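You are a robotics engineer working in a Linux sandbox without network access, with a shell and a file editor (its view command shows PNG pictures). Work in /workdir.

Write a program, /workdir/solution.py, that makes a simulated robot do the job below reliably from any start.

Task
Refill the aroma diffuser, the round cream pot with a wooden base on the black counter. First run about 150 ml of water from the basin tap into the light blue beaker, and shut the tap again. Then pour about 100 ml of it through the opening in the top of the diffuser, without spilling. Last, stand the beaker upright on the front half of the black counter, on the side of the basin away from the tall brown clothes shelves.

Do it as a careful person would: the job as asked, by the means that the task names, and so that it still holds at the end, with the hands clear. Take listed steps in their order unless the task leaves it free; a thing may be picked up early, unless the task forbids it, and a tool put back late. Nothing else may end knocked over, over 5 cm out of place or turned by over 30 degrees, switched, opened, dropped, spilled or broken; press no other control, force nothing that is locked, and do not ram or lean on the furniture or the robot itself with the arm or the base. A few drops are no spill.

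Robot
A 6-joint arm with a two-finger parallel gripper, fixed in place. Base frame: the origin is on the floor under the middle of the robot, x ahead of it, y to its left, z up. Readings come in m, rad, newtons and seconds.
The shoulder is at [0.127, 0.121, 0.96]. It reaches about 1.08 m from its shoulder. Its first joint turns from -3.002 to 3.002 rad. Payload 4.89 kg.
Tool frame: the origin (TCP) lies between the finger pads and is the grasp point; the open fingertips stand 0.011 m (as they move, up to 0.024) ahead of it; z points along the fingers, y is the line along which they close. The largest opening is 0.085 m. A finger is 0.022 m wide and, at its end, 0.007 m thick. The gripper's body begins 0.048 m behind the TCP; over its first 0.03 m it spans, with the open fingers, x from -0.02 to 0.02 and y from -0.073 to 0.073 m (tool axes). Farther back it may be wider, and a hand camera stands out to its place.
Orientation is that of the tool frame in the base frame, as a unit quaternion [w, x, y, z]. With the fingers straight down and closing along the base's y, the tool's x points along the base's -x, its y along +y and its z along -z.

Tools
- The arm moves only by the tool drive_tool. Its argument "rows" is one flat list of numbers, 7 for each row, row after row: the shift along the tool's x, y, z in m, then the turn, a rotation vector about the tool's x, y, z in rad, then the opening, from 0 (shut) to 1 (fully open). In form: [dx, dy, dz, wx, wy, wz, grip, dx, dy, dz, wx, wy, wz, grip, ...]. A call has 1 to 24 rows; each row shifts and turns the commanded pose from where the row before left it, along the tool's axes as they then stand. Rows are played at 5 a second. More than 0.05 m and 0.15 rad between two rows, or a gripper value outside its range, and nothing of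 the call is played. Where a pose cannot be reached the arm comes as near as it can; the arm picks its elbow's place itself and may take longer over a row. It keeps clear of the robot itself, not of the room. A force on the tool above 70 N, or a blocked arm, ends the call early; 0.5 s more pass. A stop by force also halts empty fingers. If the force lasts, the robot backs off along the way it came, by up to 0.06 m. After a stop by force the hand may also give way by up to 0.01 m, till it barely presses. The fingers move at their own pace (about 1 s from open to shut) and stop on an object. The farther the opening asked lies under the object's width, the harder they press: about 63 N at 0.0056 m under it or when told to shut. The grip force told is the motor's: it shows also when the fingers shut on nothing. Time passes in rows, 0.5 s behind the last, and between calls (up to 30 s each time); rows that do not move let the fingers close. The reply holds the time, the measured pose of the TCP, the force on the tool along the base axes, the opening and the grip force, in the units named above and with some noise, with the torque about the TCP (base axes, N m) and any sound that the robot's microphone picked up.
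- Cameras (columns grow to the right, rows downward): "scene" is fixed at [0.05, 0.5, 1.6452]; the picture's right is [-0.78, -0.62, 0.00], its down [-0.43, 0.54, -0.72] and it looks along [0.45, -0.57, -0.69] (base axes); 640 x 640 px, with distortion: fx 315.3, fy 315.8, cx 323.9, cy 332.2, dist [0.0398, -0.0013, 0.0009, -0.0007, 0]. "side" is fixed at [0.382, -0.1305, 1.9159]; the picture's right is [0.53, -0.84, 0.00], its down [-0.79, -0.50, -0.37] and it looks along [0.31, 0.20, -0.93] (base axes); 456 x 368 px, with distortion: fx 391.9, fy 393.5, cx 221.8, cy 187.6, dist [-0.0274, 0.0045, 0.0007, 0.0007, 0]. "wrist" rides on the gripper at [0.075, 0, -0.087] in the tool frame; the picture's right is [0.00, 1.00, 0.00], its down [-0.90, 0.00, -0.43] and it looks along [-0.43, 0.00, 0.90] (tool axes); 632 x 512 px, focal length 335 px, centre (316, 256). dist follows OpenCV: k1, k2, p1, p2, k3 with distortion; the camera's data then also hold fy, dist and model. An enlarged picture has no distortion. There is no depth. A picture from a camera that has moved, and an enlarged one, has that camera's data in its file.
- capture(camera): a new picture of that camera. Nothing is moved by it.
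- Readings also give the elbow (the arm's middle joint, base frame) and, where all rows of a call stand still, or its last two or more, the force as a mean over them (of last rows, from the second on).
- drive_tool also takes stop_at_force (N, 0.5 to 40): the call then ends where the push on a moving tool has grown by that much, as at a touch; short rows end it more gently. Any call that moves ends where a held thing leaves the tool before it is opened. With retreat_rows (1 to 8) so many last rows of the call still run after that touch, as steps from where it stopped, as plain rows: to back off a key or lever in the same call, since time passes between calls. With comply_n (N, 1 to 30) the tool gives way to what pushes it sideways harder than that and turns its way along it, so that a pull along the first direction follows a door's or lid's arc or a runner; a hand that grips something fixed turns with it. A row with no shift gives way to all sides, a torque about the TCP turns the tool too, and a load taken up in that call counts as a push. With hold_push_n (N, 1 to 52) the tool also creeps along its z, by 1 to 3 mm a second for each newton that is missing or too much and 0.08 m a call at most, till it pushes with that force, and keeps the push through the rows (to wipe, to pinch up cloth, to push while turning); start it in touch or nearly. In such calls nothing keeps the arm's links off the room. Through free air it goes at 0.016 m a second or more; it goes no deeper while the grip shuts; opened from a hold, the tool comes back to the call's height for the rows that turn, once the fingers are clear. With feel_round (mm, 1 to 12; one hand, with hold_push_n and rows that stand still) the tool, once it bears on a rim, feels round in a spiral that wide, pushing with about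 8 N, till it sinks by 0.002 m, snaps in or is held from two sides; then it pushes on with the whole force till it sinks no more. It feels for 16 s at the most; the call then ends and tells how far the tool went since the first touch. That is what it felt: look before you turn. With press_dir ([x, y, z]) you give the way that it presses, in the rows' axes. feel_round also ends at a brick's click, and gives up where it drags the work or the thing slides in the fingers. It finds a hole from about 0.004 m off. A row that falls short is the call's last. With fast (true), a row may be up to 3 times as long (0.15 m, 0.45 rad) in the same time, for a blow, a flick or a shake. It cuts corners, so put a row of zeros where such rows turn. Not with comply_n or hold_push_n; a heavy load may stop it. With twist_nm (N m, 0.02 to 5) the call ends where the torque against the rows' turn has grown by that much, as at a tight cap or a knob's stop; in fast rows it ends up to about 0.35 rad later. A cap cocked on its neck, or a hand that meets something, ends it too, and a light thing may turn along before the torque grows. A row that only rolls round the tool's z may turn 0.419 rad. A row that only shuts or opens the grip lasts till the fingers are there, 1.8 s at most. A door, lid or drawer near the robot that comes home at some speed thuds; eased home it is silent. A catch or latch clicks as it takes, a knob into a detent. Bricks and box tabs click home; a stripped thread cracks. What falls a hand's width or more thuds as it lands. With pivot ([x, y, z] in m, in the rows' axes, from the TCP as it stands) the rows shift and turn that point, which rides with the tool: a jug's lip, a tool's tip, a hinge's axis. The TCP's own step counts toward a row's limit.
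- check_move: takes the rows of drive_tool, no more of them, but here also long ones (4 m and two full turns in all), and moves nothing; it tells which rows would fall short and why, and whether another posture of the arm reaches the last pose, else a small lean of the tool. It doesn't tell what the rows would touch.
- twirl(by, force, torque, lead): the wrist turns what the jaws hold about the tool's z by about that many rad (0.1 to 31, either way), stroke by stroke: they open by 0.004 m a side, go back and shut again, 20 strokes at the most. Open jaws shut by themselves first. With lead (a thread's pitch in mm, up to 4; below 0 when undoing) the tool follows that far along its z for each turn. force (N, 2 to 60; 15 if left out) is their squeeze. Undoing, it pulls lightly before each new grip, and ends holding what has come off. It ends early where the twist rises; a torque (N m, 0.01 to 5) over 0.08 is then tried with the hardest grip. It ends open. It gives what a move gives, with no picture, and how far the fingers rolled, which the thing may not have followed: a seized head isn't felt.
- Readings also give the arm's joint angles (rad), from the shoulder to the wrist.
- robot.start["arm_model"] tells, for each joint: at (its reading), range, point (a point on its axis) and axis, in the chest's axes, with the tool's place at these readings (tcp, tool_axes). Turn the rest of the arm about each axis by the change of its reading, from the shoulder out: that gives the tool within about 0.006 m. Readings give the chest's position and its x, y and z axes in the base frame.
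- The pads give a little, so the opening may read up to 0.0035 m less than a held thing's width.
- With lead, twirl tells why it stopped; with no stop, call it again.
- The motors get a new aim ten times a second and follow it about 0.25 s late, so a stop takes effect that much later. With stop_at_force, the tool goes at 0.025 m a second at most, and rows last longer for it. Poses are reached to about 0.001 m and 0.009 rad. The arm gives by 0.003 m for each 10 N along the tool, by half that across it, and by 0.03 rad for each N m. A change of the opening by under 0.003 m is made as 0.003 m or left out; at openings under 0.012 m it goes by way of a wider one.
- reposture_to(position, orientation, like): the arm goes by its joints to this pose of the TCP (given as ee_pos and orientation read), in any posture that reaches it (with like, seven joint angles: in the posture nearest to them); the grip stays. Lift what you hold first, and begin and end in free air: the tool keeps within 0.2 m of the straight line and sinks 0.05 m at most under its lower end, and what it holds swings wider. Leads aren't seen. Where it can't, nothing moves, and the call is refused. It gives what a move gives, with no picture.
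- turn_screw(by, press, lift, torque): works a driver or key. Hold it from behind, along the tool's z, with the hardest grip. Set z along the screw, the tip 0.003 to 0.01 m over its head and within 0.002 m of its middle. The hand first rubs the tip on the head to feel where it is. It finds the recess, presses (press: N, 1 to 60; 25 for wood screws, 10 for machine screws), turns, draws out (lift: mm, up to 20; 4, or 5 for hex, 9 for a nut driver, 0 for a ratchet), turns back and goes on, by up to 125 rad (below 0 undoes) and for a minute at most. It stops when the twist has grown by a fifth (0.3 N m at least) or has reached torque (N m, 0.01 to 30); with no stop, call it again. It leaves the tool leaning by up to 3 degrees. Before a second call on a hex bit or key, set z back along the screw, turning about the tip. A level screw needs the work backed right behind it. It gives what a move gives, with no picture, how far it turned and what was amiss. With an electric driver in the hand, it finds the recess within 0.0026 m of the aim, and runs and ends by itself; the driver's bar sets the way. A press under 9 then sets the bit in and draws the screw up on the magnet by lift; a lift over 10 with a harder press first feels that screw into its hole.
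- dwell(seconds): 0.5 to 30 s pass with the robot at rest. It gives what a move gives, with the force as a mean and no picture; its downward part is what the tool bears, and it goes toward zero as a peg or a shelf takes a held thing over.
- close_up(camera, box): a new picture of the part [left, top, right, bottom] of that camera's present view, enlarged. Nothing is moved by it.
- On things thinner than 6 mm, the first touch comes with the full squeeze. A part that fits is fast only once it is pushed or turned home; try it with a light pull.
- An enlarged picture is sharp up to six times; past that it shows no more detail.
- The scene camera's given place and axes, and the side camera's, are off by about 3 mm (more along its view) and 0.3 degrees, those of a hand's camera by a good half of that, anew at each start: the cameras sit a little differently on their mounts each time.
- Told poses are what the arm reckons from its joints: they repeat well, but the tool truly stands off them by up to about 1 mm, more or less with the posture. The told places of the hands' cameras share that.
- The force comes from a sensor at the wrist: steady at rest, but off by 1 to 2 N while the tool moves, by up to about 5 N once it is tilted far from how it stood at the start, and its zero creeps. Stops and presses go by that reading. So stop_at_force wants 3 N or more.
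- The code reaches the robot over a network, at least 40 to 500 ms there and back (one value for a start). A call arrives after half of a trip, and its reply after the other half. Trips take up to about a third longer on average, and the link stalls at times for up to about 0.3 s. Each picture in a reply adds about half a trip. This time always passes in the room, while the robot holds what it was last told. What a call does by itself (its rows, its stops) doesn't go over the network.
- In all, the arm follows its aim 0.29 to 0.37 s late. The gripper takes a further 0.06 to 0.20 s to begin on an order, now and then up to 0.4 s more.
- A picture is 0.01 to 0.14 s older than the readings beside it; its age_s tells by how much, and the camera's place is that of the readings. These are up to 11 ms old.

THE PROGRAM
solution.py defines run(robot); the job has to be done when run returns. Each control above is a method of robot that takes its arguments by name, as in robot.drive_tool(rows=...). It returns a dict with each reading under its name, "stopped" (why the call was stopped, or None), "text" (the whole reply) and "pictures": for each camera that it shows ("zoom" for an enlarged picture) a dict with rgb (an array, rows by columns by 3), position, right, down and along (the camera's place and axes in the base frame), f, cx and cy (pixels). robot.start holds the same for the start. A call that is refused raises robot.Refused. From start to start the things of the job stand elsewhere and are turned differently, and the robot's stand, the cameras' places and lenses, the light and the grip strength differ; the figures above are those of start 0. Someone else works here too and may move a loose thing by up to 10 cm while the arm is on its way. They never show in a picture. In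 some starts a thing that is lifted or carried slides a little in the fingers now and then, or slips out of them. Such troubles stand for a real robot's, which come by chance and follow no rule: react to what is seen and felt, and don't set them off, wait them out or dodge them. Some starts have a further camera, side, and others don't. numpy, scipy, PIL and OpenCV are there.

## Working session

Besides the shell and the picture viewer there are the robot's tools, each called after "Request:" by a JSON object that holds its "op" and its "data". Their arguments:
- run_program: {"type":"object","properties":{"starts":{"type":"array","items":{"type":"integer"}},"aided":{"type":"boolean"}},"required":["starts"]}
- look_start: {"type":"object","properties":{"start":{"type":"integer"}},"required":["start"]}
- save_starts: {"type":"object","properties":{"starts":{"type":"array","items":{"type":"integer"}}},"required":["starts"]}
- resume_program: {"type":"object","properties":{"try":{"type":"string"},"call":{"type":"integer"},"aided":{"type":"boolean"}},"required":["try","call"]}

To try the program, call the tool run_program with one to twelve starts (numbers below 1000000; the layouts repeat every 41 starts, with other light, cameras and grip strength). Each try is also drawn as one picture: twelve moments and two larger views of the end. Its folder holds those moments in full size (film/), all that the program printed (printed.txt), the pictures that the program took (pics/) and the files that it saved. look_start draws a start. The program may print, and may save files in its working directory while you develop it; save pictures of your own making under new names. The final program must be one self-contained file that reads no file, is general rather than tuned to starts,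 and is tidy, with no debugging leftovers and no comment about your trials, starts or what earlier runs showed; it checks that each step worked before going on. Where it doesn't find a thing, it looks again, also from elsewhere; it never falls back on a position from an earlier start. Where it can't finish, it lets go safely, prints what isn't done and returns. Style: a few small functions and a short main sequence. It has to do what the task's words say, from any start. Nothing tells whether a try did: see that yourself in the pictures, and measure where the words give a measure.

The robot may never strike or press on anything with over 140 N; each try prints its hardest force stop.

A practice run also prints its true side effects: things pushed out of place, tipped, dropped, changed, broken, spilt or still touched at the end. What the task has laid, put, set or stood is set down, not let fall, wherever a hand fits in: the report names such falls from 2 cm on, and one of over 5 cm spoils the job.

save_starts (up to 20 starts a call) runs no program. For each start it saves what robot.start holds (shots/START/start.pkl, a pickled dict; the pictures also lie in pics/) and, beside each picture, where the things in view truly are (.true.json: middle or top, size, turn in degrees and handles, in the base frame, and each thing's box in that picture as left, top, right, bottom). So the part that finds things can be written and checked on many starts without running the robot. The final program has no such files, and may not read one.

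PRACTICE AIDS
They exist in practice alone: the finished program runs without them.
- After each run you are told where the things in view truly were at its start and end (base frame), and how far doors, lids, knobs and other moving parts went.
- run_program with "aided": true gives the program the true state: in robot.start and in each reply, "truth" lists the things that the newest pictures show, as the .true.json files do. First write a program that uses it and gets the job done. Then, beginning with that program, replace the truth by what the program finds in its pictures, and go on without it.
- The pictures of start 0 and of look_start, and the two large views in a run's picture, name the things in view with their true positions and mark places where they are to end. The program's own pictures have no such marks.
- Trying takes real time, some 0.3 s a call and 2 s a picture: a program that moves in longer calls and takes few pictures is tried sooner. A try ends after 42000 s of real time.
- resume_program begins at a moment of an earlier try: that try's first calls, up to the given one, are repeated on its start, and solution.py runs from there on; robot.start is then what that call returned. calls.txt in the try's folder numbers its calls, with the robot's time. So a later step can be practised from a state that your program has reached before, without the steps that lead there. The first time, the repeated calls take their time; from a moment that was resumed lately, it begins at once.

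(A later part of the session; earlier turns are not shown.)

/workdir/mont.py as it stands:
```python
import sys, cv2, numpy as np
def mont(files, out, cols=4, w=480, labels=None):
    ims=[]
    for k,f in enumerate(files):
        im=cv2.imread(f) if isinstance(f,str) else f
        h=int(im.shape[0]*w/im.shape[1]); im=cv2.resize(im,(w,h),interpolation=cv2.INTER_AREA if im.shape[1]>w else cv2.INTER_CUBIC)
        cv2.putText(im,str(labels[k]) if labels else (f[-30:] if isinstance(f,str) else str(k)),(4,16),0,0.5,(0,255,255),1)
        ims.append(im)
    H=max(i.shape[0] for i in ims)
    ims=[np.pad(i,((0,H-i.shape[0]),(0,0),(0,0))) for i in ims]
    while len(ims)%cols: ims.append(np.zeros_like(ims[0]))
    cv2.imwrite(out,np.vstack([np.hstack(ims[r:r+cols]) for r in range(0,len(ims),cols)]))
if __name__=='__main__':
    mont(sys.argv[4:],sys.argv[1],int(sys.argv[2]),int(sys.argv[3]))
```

View /workdir/view/a.png

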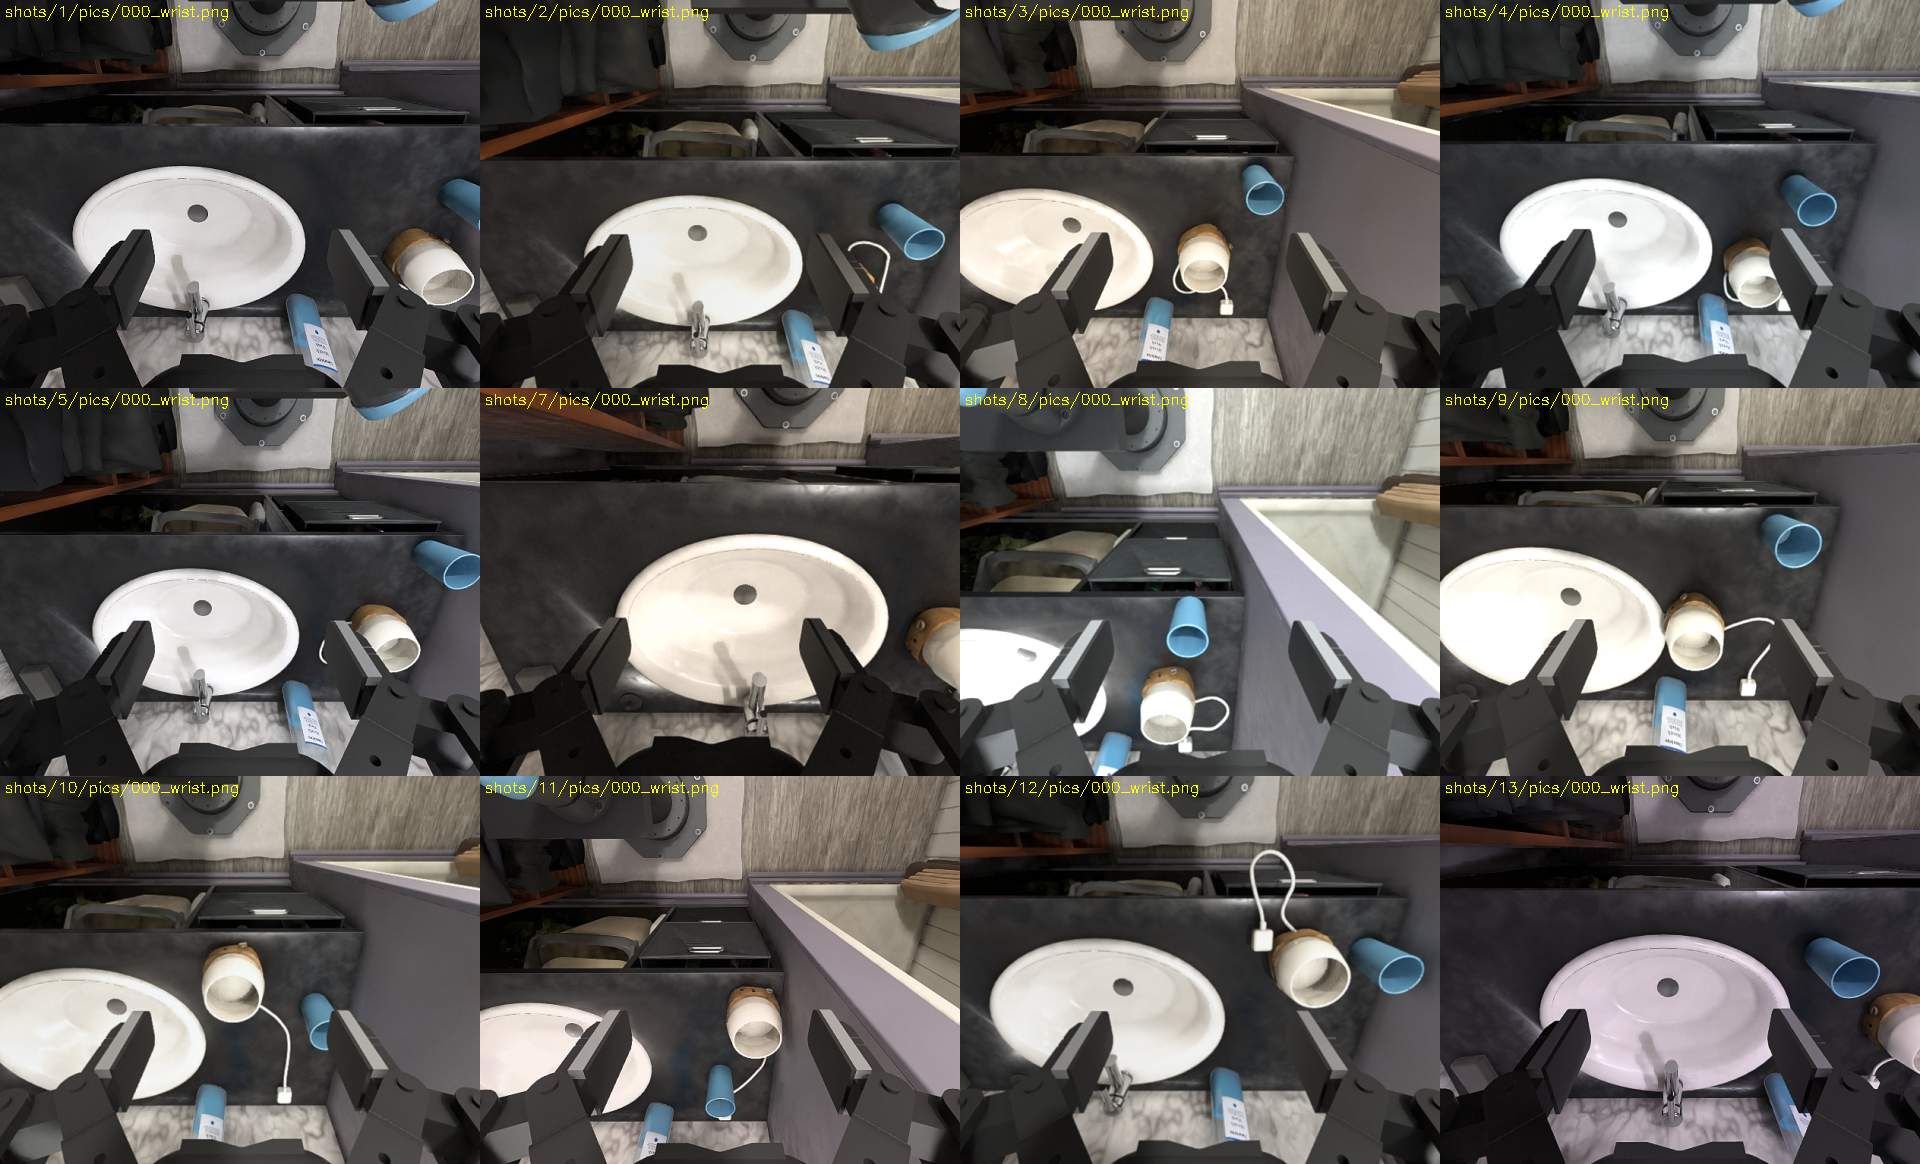

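View /workdir/view/b.png

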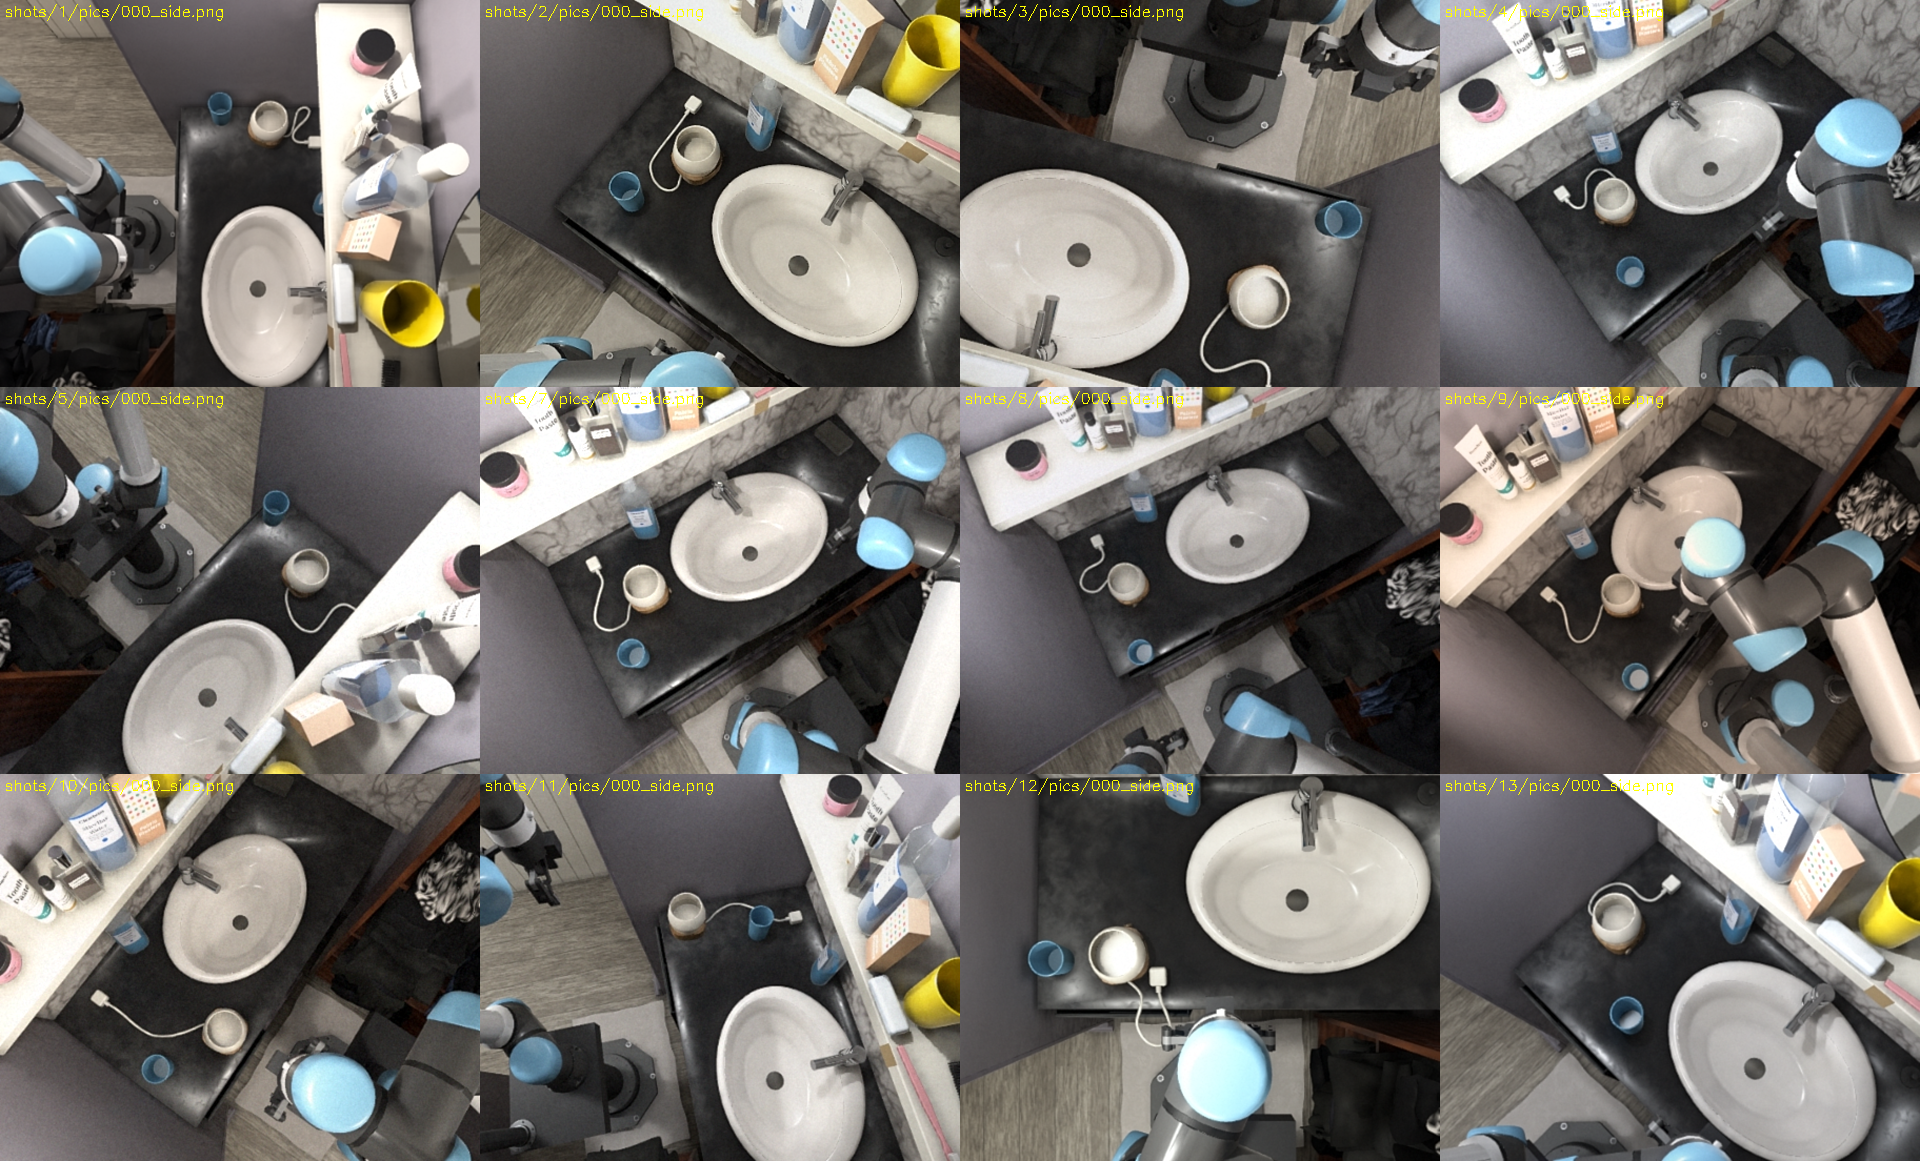

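View /workdir/view/c.png

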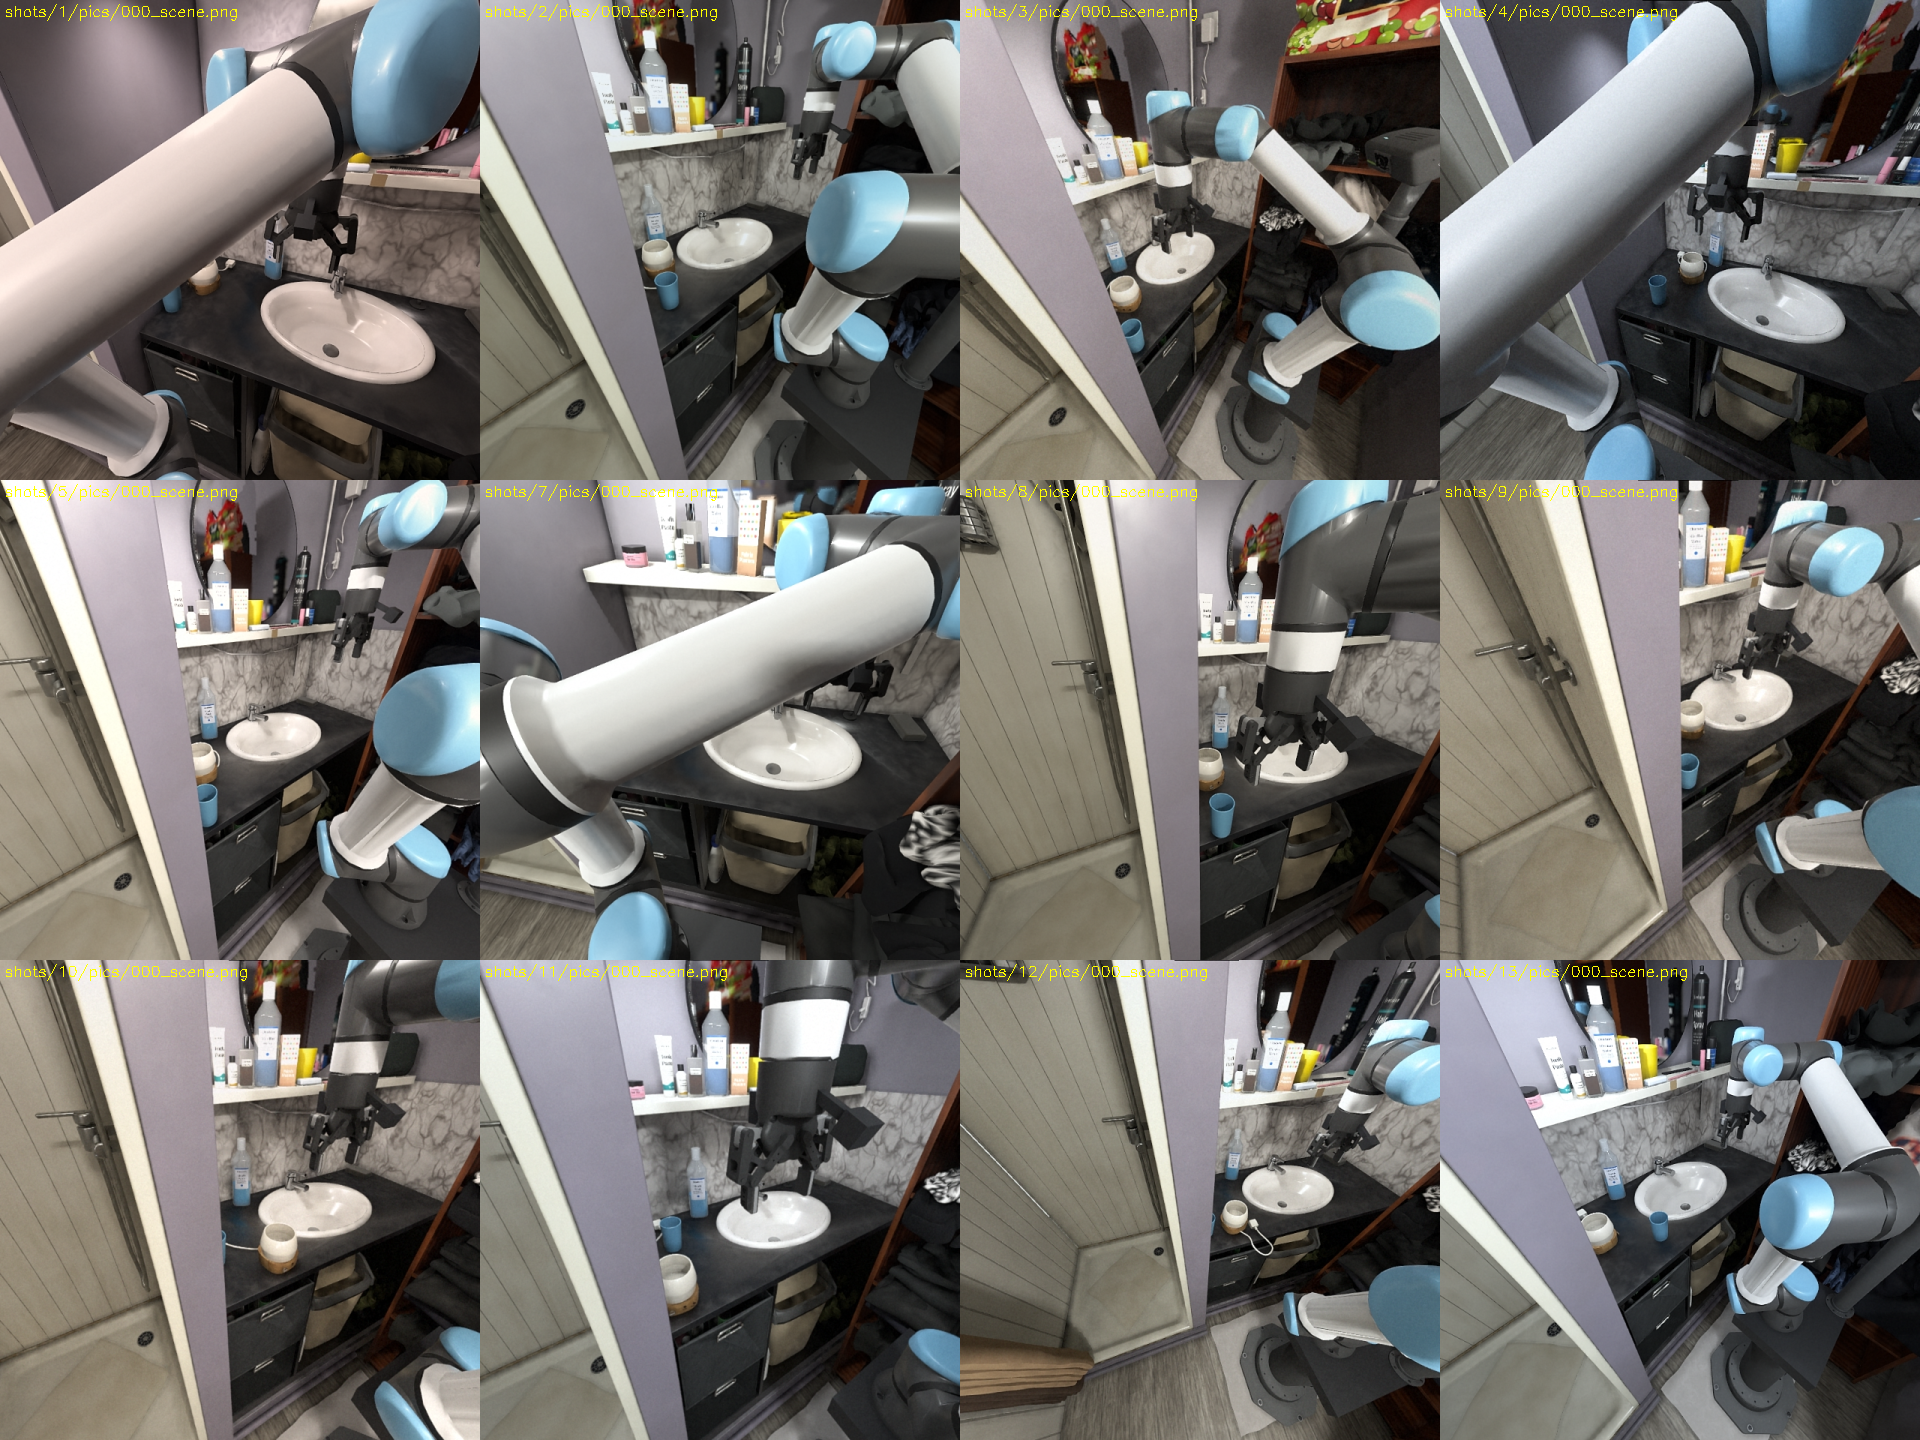

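```bash
cd /workdir; cat > lib.py <<'E'
import numpy as np, cv2, pickle
from scipy.spatial.transform import Rotation as Rot

def pose_of(r):
    w,x,y,z=r['orientation']
    return np.array(r['ee_pos'],float), Rot.from_quat([x,y,z,w]).as_matrix()
def frame(z, x_hint):
    z=np.array(z,float); z/=np.linalg.norm(z)
    x=np.array(x_hint,float); x-=z*(x@z); x/=np.linalg.norm(x)
    return np.column_stack([x,np.cross(z,x),z])
def tool(yaw,pitch,up=True):
    """fingers pointing along yaw (deg), pitched down by pitch (deg); camera on top if up"""
    a,b=np.radians([yaw,pitch])
    z=np.array([np.cos(a)*np.cos(b),np.sin(a)*np.cos(b),-np.sin(b)])
    x=np.array([np.cos(a)*np.sin(b),np.sin(a)*np.sin(b),np.cos(b)])*(1 if up else -1)
    return np.column_stack([x,np.cross(z,x),z])
class Arm:
    def __init__(s,robot):
        s.r=robot; s.last=robot.start; s.p,s.R=pose_of(robot.start); s.g=1.0; s.n=0
    def rows(s,poses,step=0.04,turn=0.13):
        out=[];p,R=s.p,s.R
        for p1,R1 in poses:
            p1=np.array(p1,float)
            w=Rot.from_matrix(R.T@R1).as_rotvec()
            n=max(1,int(np.ceil(max(np.linalg.norm(p1-p)/step,np.linalg.norm(w)/turn))))
            d=(p1-p)/n
            for k in range(n):
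                out.append([*(R.T@d),*(w/n),s.g]); R=R@Rot.from_rotvec(w/n).as_matrix()
            p=p1
        return out
    def go(s,p=None,R=None,g=None,step=0.04,turn=0.13,**kw):
        p=s.p if p is None else np.array(p,float); R=s.R if R is None else R
        if g is not None: s.g=g
        rows=s.rows([(p,R)],step,turn)
        for i in range(0,len(rows),24):
            s.last=s.r.drive_tool(rows=[float(v) for row in rows[i:i+24] for v in row],**kw)
            if s.last['stopped']: break
        if s.last['stopped']:
            print('STOP',s.last['stopped']); s.p,s.R=pose_of(s.last)
        else: s.p,s.R=p,R
        mp,mR=pose_of(s.last)
        print('go',np.round(p,4),'err',np.round(mp-p,4),round(np.linalg.norm(Rot.from_matrix(mR.T@R).as_rotvec()),4),'F',s.last['ft_force'],'T',s.last['torque'],'w',s.last['grip_width'],s.last['gripper_force'],'q',s.last['joint angles'],'t',s.last['clock'],list(s.last.get('pictures',{})))
        return s.last
    def snap(s,cam='wrist',box=None,name=None):
        r=s.r.capture(camera=cam) if box is None else s.r.close_up(camera=cam,box=box)
        pic=r['pictures'][cam if box is None else 'zoom']
        s.n+=1
        return pic
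E
cat > ex1.py <<'E'
def run(robot):
    print(robot.start.get('truth'))
    a=Arm(robot)
    a.go([0.45,-0.1,1.25],tool(0,90,False))
    print(a.last['text'])
    r=robot.capture(camera='wrist'); print(r['text']); print(r.keys())
    for p,R in [([0.55,-0.2,1.2],tool(0,60,False)),([0.62,-0.2,1.12],tool(0,45,False)),([0.62,-0.1,1.12],tool(-20,45,False)),([0.68,-0.05,1.10],tool(-40,45,False))]:
        a.go(p,R)
        r=robot.capture(camera='wrist'); print(r.get('truth'))
    a.snap('side',[290,120,410,220])
    a.snap('scene',[230,230,310,310])
    a.snap('scene')
    a.snap('side')
E
cat lib.py ex1.py > solution.py
```

```text
(no output)
```

Request:
{"op": "run_program", "data": {"starts": [0], "aided": true}}

```text
start 0: the program ran to its end; ended at 11 s after 14 calls; force stops 0; side effects: none; picture: runs/004_start0/film.png
truly, at the start (base frame, m): water beaker middle [0.632, 0.334, 0.955], turned 6.0 degrees; aroma diffuser middle [0.785, 0.111, 0.96], turned -13.0 degrees; black basin top top [0.66, 0.21, 0.9], turned -90.0 degrees
truly, at the end (base frame, m): water beaker middle [0.632, 0.334, 0.955], turned 6.0 degrees; aroma diffuser middle [0.785, 0.111, 0.96], turned -13.0 degrees; black basin top top [0.66, 0.21, 0.9], turned -90.0 degrees; mouthwash bottle middle [0.955, 0.055, 1.05], turned -115.0 degrees; basin tap lever middle [0.931, -0.212, 1.004], turned to -0.0 degrees (shut 0.0, open 26.0); tissue packet middle [0.853, -0.163, 1.397], turned -89.0 degrees; aroma diffuser cord middle [0.79, 0.25, 0.918]; plaster box middle [0.868, -0.076, 1.457], turned -112.0 degrees; aftershave bottle middle [0.88, 0.076, 1.454], turned -110.0 degrees; tooth mug middle [0.915, -0.178, 1.44], turned -90.0 degrees; aroma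 diffuser plug middle [0.929, 0.25, 0.921], turned -91.0 degrees; travel shampoo bottle middle [0.9, 0.113, 1.431], turned -90.0 degrees; toothbrush middle [0.855, -0.318, 1.395], turned -86.0 degrees; micellar water bottle middle [0.89, -0.004, 1.514], turned -115.0 degrees
truly, parts that move: aroma diffuser mist button slides from 0 (shut) to 3 (open) mm: -0 at the start, -0 to -0 on the way, -0 at the end; basin tap lever turns from 0 (shut) to 26 (open) degrees: -0 at the start, -0 to -0 on the way, -0 at the end
0.798, 0.166, 0.912]], 'top_z': 0.933}]
go [ 0.68 -0.05  1.1 ] err [0.0005 0.0003 0.0002] 0.0071 F [0.0, 0.5, 0.6] T [0.01, -0.03, -0.04] w 0.0851 0.1 q [-0.152, 0.113, 0.0, 1.925, 2.749, 1.946, 0.398] t 9.4 []
[{'name': 'water beaker', 'centre': [0.632, 0.334, 0.955], 'size': [0.072, 0.07, 0.11], 'yaw': 6.0, 'tilt': 0, 'foot_top_z': [0.9, 1.01]}, {'name': 'aroma diffuser', 'centre': [0.785, 0.111, 0.96], 'size': [0.119, 0.117, 0.12], 'yaw': -13.0, 'tilt': 0, 'foot_top_z': [0.9, 1.02]}, {'name': 'black basin top', 'top': [0.66, 0.21, 0.9], 'size': [0.26, 0.28], 'yaw': -90.0}, {'name': 'aroma diffuser mist button', 'centre': [0.744, 0.058, 0.924], 'handles': [[0.743, 0.055, 0.924]], 'moves': 'slides', 'axis': [0.23, 0.97, 0.0], 'now': -0.0, 'shut_open': [0.0, 0.003]}, {'name': 'mouthwash bottle', 'centre': [0.955, 0.055, 1.05], 'size': [0.079, 0.056, 0.3], 'yaw': -115.0, 'tilt': 0, 'foot_top_z': [0.9, 1.2]}, {'name': 'basin tap lever', 'centre': [0.931, -0.212, 1.004], 'handles': [[0.869, -0.212, 1.024]], 'moves': 'turns', 'axis': [0.0, 1.0, 0.0], 'pivot': [0.959, -0.212, 0.988], 'now': -0.0, 'shut_open': [0.0, 26.0]}, {'name': 'tissue packet', 'centre': [0.853, -0.163, 1.397], 'size': [0.096, 0.032, 0.02], 'yaw': -89.0, 'tilt': 0, 'foot_top_z': [1.387, 1.407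]}, {'name': 'aroma diffuser cord', 'centre': [0.79, 0.25, 0.918], 'corners': [[0.899, 0.25, 0.931], [0.77, 0.299, 0.917], [0.73, 0.256, 0.912], [0.798, 0.166, 0.912]], 'top_z': 0.933}, {'name': 'plaster box', 'centre': [0.868, -0.076, 1.457], 'size': [0.055, 0.03, 0.14], 'yaw': -112.0, 'tilt': 0, 'foot_top_z': [1.387, 1.527]}, {'name': 'aftershave bottle', 'centre': [0.88, 0.076, 1.454], 'size': [0.048, 0.028, 0.135], 'yaw': -110.0, 'tilt': 0, 'foot_top_z': [1.387, 1.522]}, {'name': 'tooth mug', 'centre': [0.915, -0.178, 1.44], 'size': [0.088, 0.086, 0.105], 'yaw': -90.0, 'tilt': 0, 'foot_top_z': [1.387, 1.492]}, {'name': 'aroma diffuser plug', 'centre': [0.929, 0.25, 0.921], 'size': [0.036, 0.04, 0.043], 'yaw': -91.0, 'tilt': 3, 'foot_top_z': [0.899, 0.944]}, {'name': 'travel shampoo bottle', 'centre': [0.9, 0.113, 1.431], 'size': [0.031, 0.031, 0.088], 'yaw': -90.0, 'tilt': 0, 'foot_top_z': [1.387, 1.475]}, {'name': 'toothbrush', 'centre': [0.855, -0.318, 1.395], 'size': [0.18, 0.013, 0.017], 'yaw': -86.0, 'tilt': 0, 'foot_top_z': [1.387, 1.404]}, {'name': 'micellar water bottle', 'centre': [0.89, -0.004, 1.514], 'size': [0.079, 0.056, 0.255], 'yaw': -115.0, 'tilt': 0, 'foot_top_z': [1.387, 1.642]}]
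```

```bash
cd /workdir; ls -R runs/004_start0; cut -c1-600 runs/004_start0/printed.txt | grep -v '^\[{' ; cat runs/004_start0/calls.txt | cut -c1-200; python3 mont.py view/a.png 3 632 runs/004_start0/pics/*.png
```

```text
runs/004_start0:
calls.txt
film
film.png
pics
printed.txt
solution.py

runs/004_start0/film:
00_0s.png
01_0s.png
02_6s.png
03_6s.png
04_6s.png
05_6s.png
06_10s.png
07_10s.png
08_10s.png
09_10s.png
10_11s.png
11_11s.png

runs/004_start0/pics:
000_scene.json
000_scene.png
000_side.json
000_side.png
000_wrist.json
000_wrist.png
002_wrist.json
002_wrist.png
004_wrist.json
004_wrist.png
007_wrist.json
007_wrist.png
009_wrist.json
009_wrist.png
011_wrist.json
011_wrist.png
012_zoom.json
012_zoom.png
013_zoom.json
013_zoom.png
014_scene.json
014_scene.png
015_side.json
015_side.png
go [ 0.45 -0.1   1.25] err [ 0.0004 -0.0007 -0.0003] 0.0028 F [0.1, 0.3, 0.2] T [-0.05, -0.01, 0.0] w 0.0851 0.1 q [-0.592, -0.222, 0.0, 1.489, 1.265, 1.571, -0.592] t 1.6 []
clock: 1.6
ee_pos: [0.4504, -0.1007, 1.2497]
orientation: [-0.001, 0.0, 1.0, 0.001]
ft_force: [0.1, 0.3, 0.2]
torque: [-0.05, -0.01, 0.0]
grip_width: 0.0851
gripper_force: 0.1
joint angles: [-0.592, -0.222, 0.0, 1.489, 1.265, 1.571, -0.592]
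elbow: [-0.014, 0.0579, 1.3749]
joints allow a turn about the tool's z of: [3.491, -2.443]
chest position: [0.0001, -0.0001, 0.96]
chest axes: [[1.0, 0.0, 0.0], [0.0, 1.0, 0.0], [0.0, 0.0, 1.0]]
taken
dict_keys(['stopped', 'text', 'taken', 'truth', 'pictures'])
go [ 0.55 -0.2   1.2 ] err [-0.0003  0.0002  0.    ] 0.0072 F [0.2, 0.5, 0.6] T [-0.06, 0.03, -0.03] w 0.0851 0.1 q [-0.824, -0.206, 0.0, 1.784, 1.948, 1.192, -0.754] t 3.8 []
go [ 0.62 -0.2   1.12] err [0.0001 0.0003 0.0003] 0.0062 F [0.7, 1.0, 1.7] T [-0.09, 0.19, -0.11] w 0.0851 0.1 q [-0.785, -0.065, 0.0, 2.025, 2.571, 1.051, -0.621] t 5.6 []
go [ 0.62 -0.1   1.12] err [ 0.0003 -0.0002  0.0007] 0.0064 F [0.6, 0.5, 0.9] T [0.0, 0.08, -0.07] w 0.0851 0.0 q [-0.442, -0.117, 0.0, 2.112, 2.782, 1.508, -0.07] t 7.4 []
go [ 0.68 -0.05  1.1 ] err [0.0005 0.0003 0.0002] 0.0071 F [0.0, 0.5, 0.6] T [0.01, -0.03, -0.04] w 0.0851 0.1 q [-0.152, 0.113, 0.0, 1.925, 2.749, 1.946, 0.398] t 9.4 []
1 1.6 s drive_tool
2 1.8 s capture
3 3.8 s drive_tool
4 4.0 s capture
5 5.6 s drive_tool
6 5.8 s capture
7 7.4 s drive_tool
8 7.6 s capture
9 9.4 s drive_tool
10 9.6 s capture
11 9.9 s close_up
12 10.2 s close_up
13 10.5 s capture
14 10.8 s capture
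```

View /workdir/view/a.png

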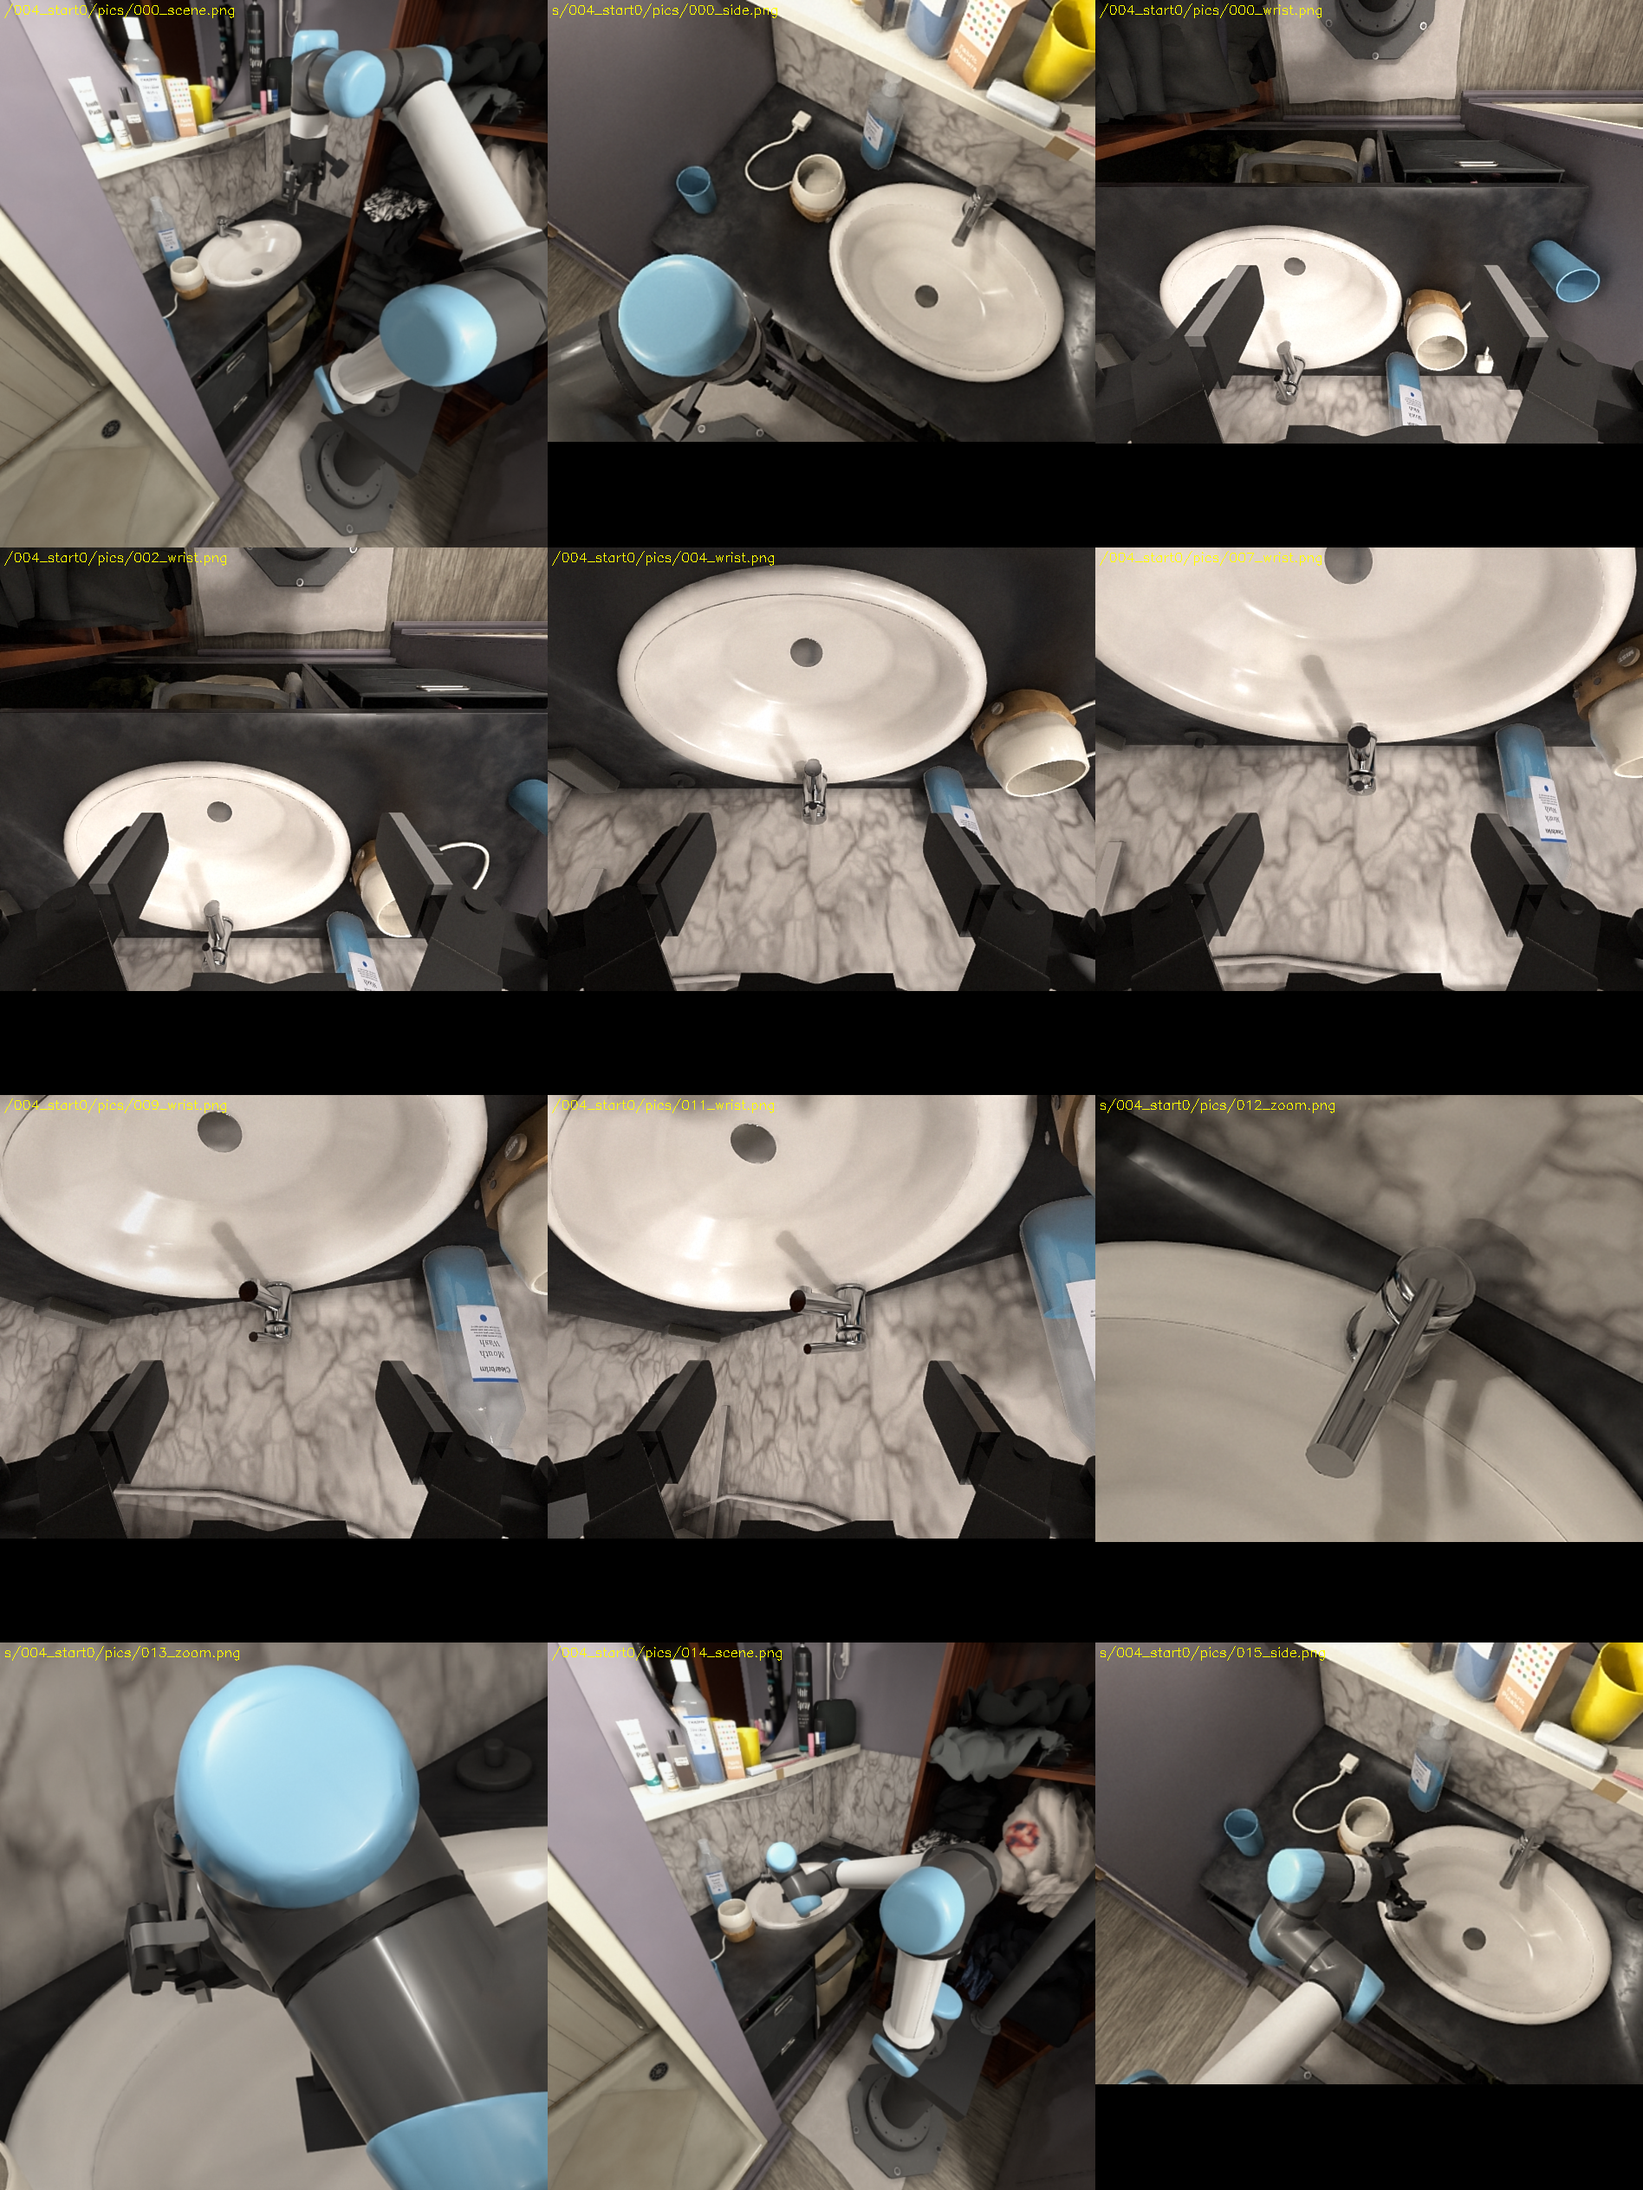

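```bash
cd /workdir; cat > geo.py <<'E'
import json, numpy as np, cv2
def load(path):
    c=json.load(open(path.replace('.png','.json'))); c={k:(np.array(v) if isinstance(v,list) else v) for k,v in c.items()}
    c['rgb']=cv2.imread(path)[...,::-1].copy(); return c
def KD(c): return np.array([[c['f'],0,c['cx']],[0,c.get('fy',c['f']),c['cy']],[0,0,1.]]), np.array(c.get('dist',np.zeros(5)),float)
def ray(c,uv):
    K,D=KD(c); n=cv2.undistortPoints(np.array(uv,float).reshape(-1,1,2),K,D).reshape(-1,2)
    d=n[:,:1]*c['right']+n[:,1:]*c['down']+c['along']; d/=np.linalg.norm(d,axis=1,keepdims=True)
    return d[0] if np.ndim(uv)==1 else d
def proj(c,P):
    Q=(np.atleast_2d(P)-c['position'])@np.array([c['right'],c['down'],c['along']]).T
    K,D=KD(c); uv=cv2.projectPoints(Q.astype(float),np.zeros(3),np.zeros(3),K,D)[0].reshape(-1,2)
    return uv[0] if np.ndim(P)==1 else uv
def plane(c,uv,z,ax=2):
    d=ray(c,uv); t=(z-c['position'][ax])/d[...,ax]; return c['position']+d*np.asarray(t)[...,None]
def tri(obs):
    A=np.zeros((3,3));b=np.zeros(3)
    for c,uv in obs:
        d=ray(c,uv);M=np.eye(3)-np.outer(d,d);A+=M;b+=M@c['position']
    P=np.linalg.solve(A,b); return P.round(4),[np.round(proj(c,P)-uv,1) for c,uv in obs]
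def crop(path,box,k,out=None,grid=10):
    im=cv2.imread(path)[box[1]:box[3],box[0]:box[2]]
    im=cv2.resize(im,None,fx=k,fy=k,interpolation=cv2.INTER_CUBIC)
    for u in range(-(-box[0]//grid)*grid,box[2],grid):
        x=int((u-box[0]+.5)*k); cv2.line(im,(x,0),(x,6),(0,255,0),1); cv2.putText(im,str(u),(x-10,18),0,0.35,(0,255,0),1)
    for v in range(-(-box[1]//grid)*grid,box[3],grid):
        y=int((v-box[1]+.5)*k); cv2.line(im,(0,y),(6,y),(0,255,0),1); cv2.putText(im,str(v),(8,y+4),0,0.35,(0,255,0),1)
    if out: cv2.imwrite(out,im)
    return im
E
python3 -c "
from geo import *
d='runs/004_start0/pics/'
ims=[crop(d+'004_wrist.png',(260,230,360,330),6),crop(d+'007_wrist.png',(260,190,360,290),6),crop(d+'009_wrist.png',(260,200,360,300),6),crop(d+'011_wrist.png',(270,205,370,305),6)]
cv2.imwrite('view/a.png',np.vstack([np.hstack(ims[:2]),np.hstack(ims[2:])]))
"
```

```text
(no output)
```

View /workdir/view/a.png

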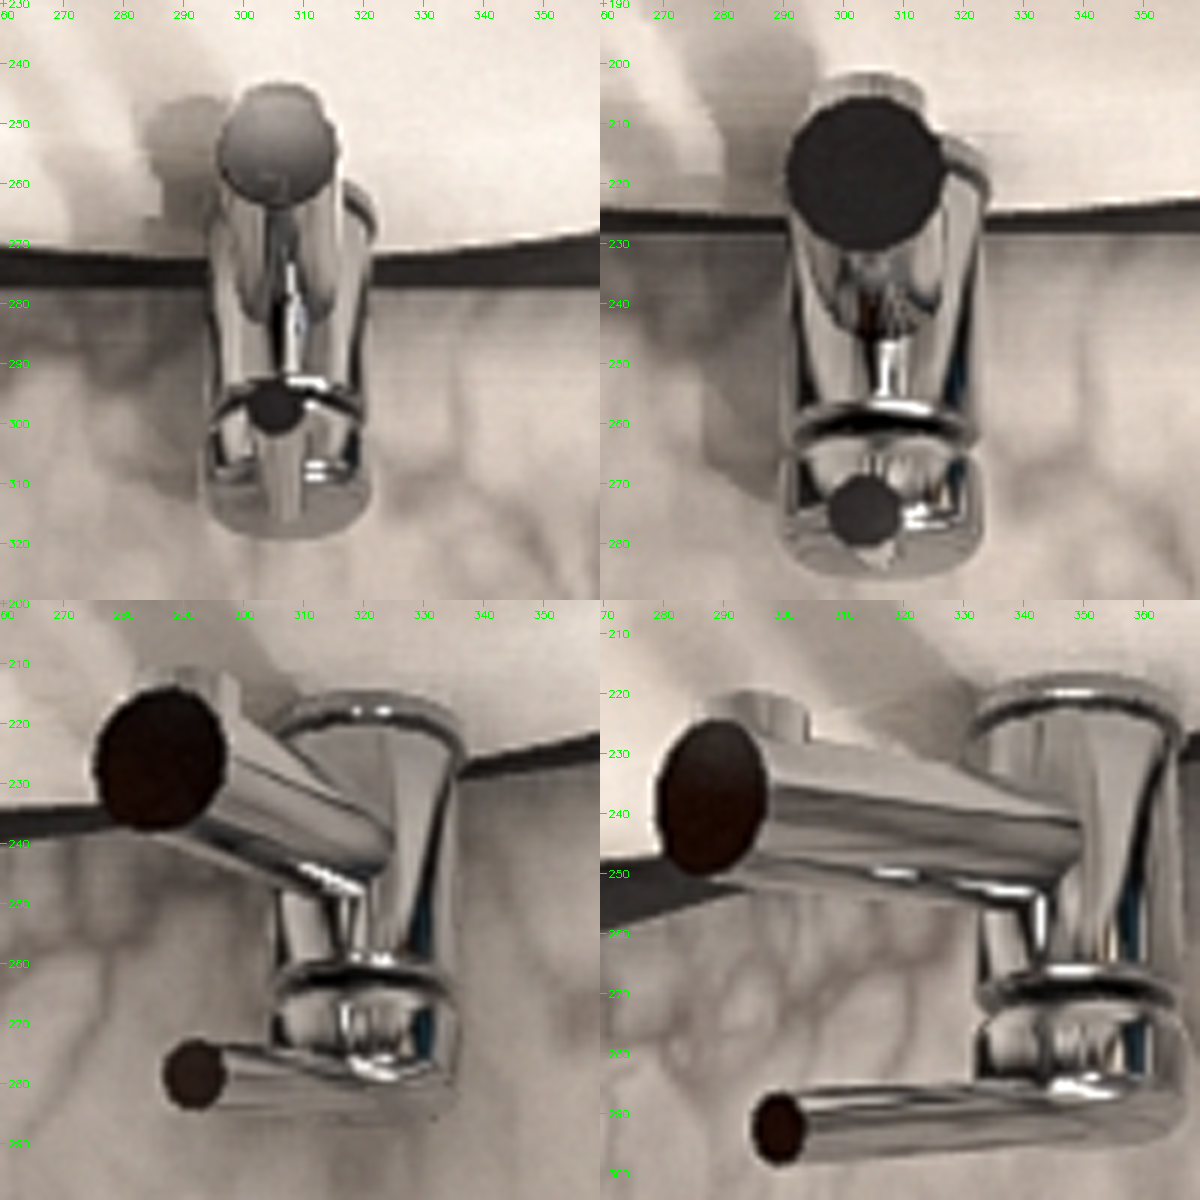

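```bash
cd /workdir; python3 -c "
from geo import *
d='runs/004_start0/pics/'
c2,c4,c7,c9,c11=[load(d+f'{i:03d}_wrist.png') for i in (2,4,7,9,11)]
print('spout end',tri([(c4,(305.3,254)),(c7,(303.3,218.2)),(c9,(285.7,225.5)),(c11,(287.8,237))]))
print('lever end',tri([(c4,(305,297.5)),(c7,(303.3,274)),(c9,(291.5,278.2)),(c11,(299,292.2))]))
print('aerator',tri([(c7,(303.5,205)),(c9,(290,214)),(c11,(295.5,223))]))
print('base',tri([(c9,(321,224)),(c11,(348,227))]))
print('drain',tri([(c2,(252,304)),(c4,(298.5,121)),(c7,(292,20)),(c9,(253,42)),(c11,(237,56))]))
P=np.array([.83,-.212,.98]);print(np.linalg.norm(P-c7['position'])/335*26, np.linalg.norm(P+[.04,0,.04]-c7['position'])/335*12)
import mont
"
python3 -c "
from geo import *
d='runs/004_start0/pics/'
ims=[crop(d+'002_wrist.png',(0,0,632,512),1.5,grid=40),crop(d+'004_wrist.png',(0,0,632,512),1.5,grid=40),crop(d+'000_wrist.png',(0,0,632,512),1.5,grid=40),crop(d+'011_wrist.png',(0,0,632,512),1.5,grid=40)]
cv2.imwrite('view/a.png',np.vstack([np.hstack(ims[:2]),np.hstack(ims[2:])]))
"
```

```text
spout end (array([ 0.8291, -0.2142,  0.9679]), [array([-0.1,  0.4]), array([ 0.1, -0.3]), array([0., 0.]), array([-0.2, -0.3])])
lever end (array([ 0.8493, -0.2141,  1.0251]), [array([-0. , -0.2]), array([-0. ,  0.5]), array([-0.1,  0. ]), array([ 0.1, -0.3])])
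aerator (array([ 0.8414, -0.2149,  0.9466]), [array([-0.1,  0.8]), array([ 0.1, -0.5]), array([-0.1, -0.3])])
base (array([ 0.9397, -0.2097,  0.9185]), [array([0. , 0.2]), array([-0. , -0.2])])
drain (array([ 0.7514, -0.227 ,  0.7705]), [array([1.2, 0.2]), array([-0.7,  0.5]), array([-0.3, -4. ]), array([0.1, 1.4]), array([0.1, 1.3])])
0.027703512239805064 0.013628740300343372
```

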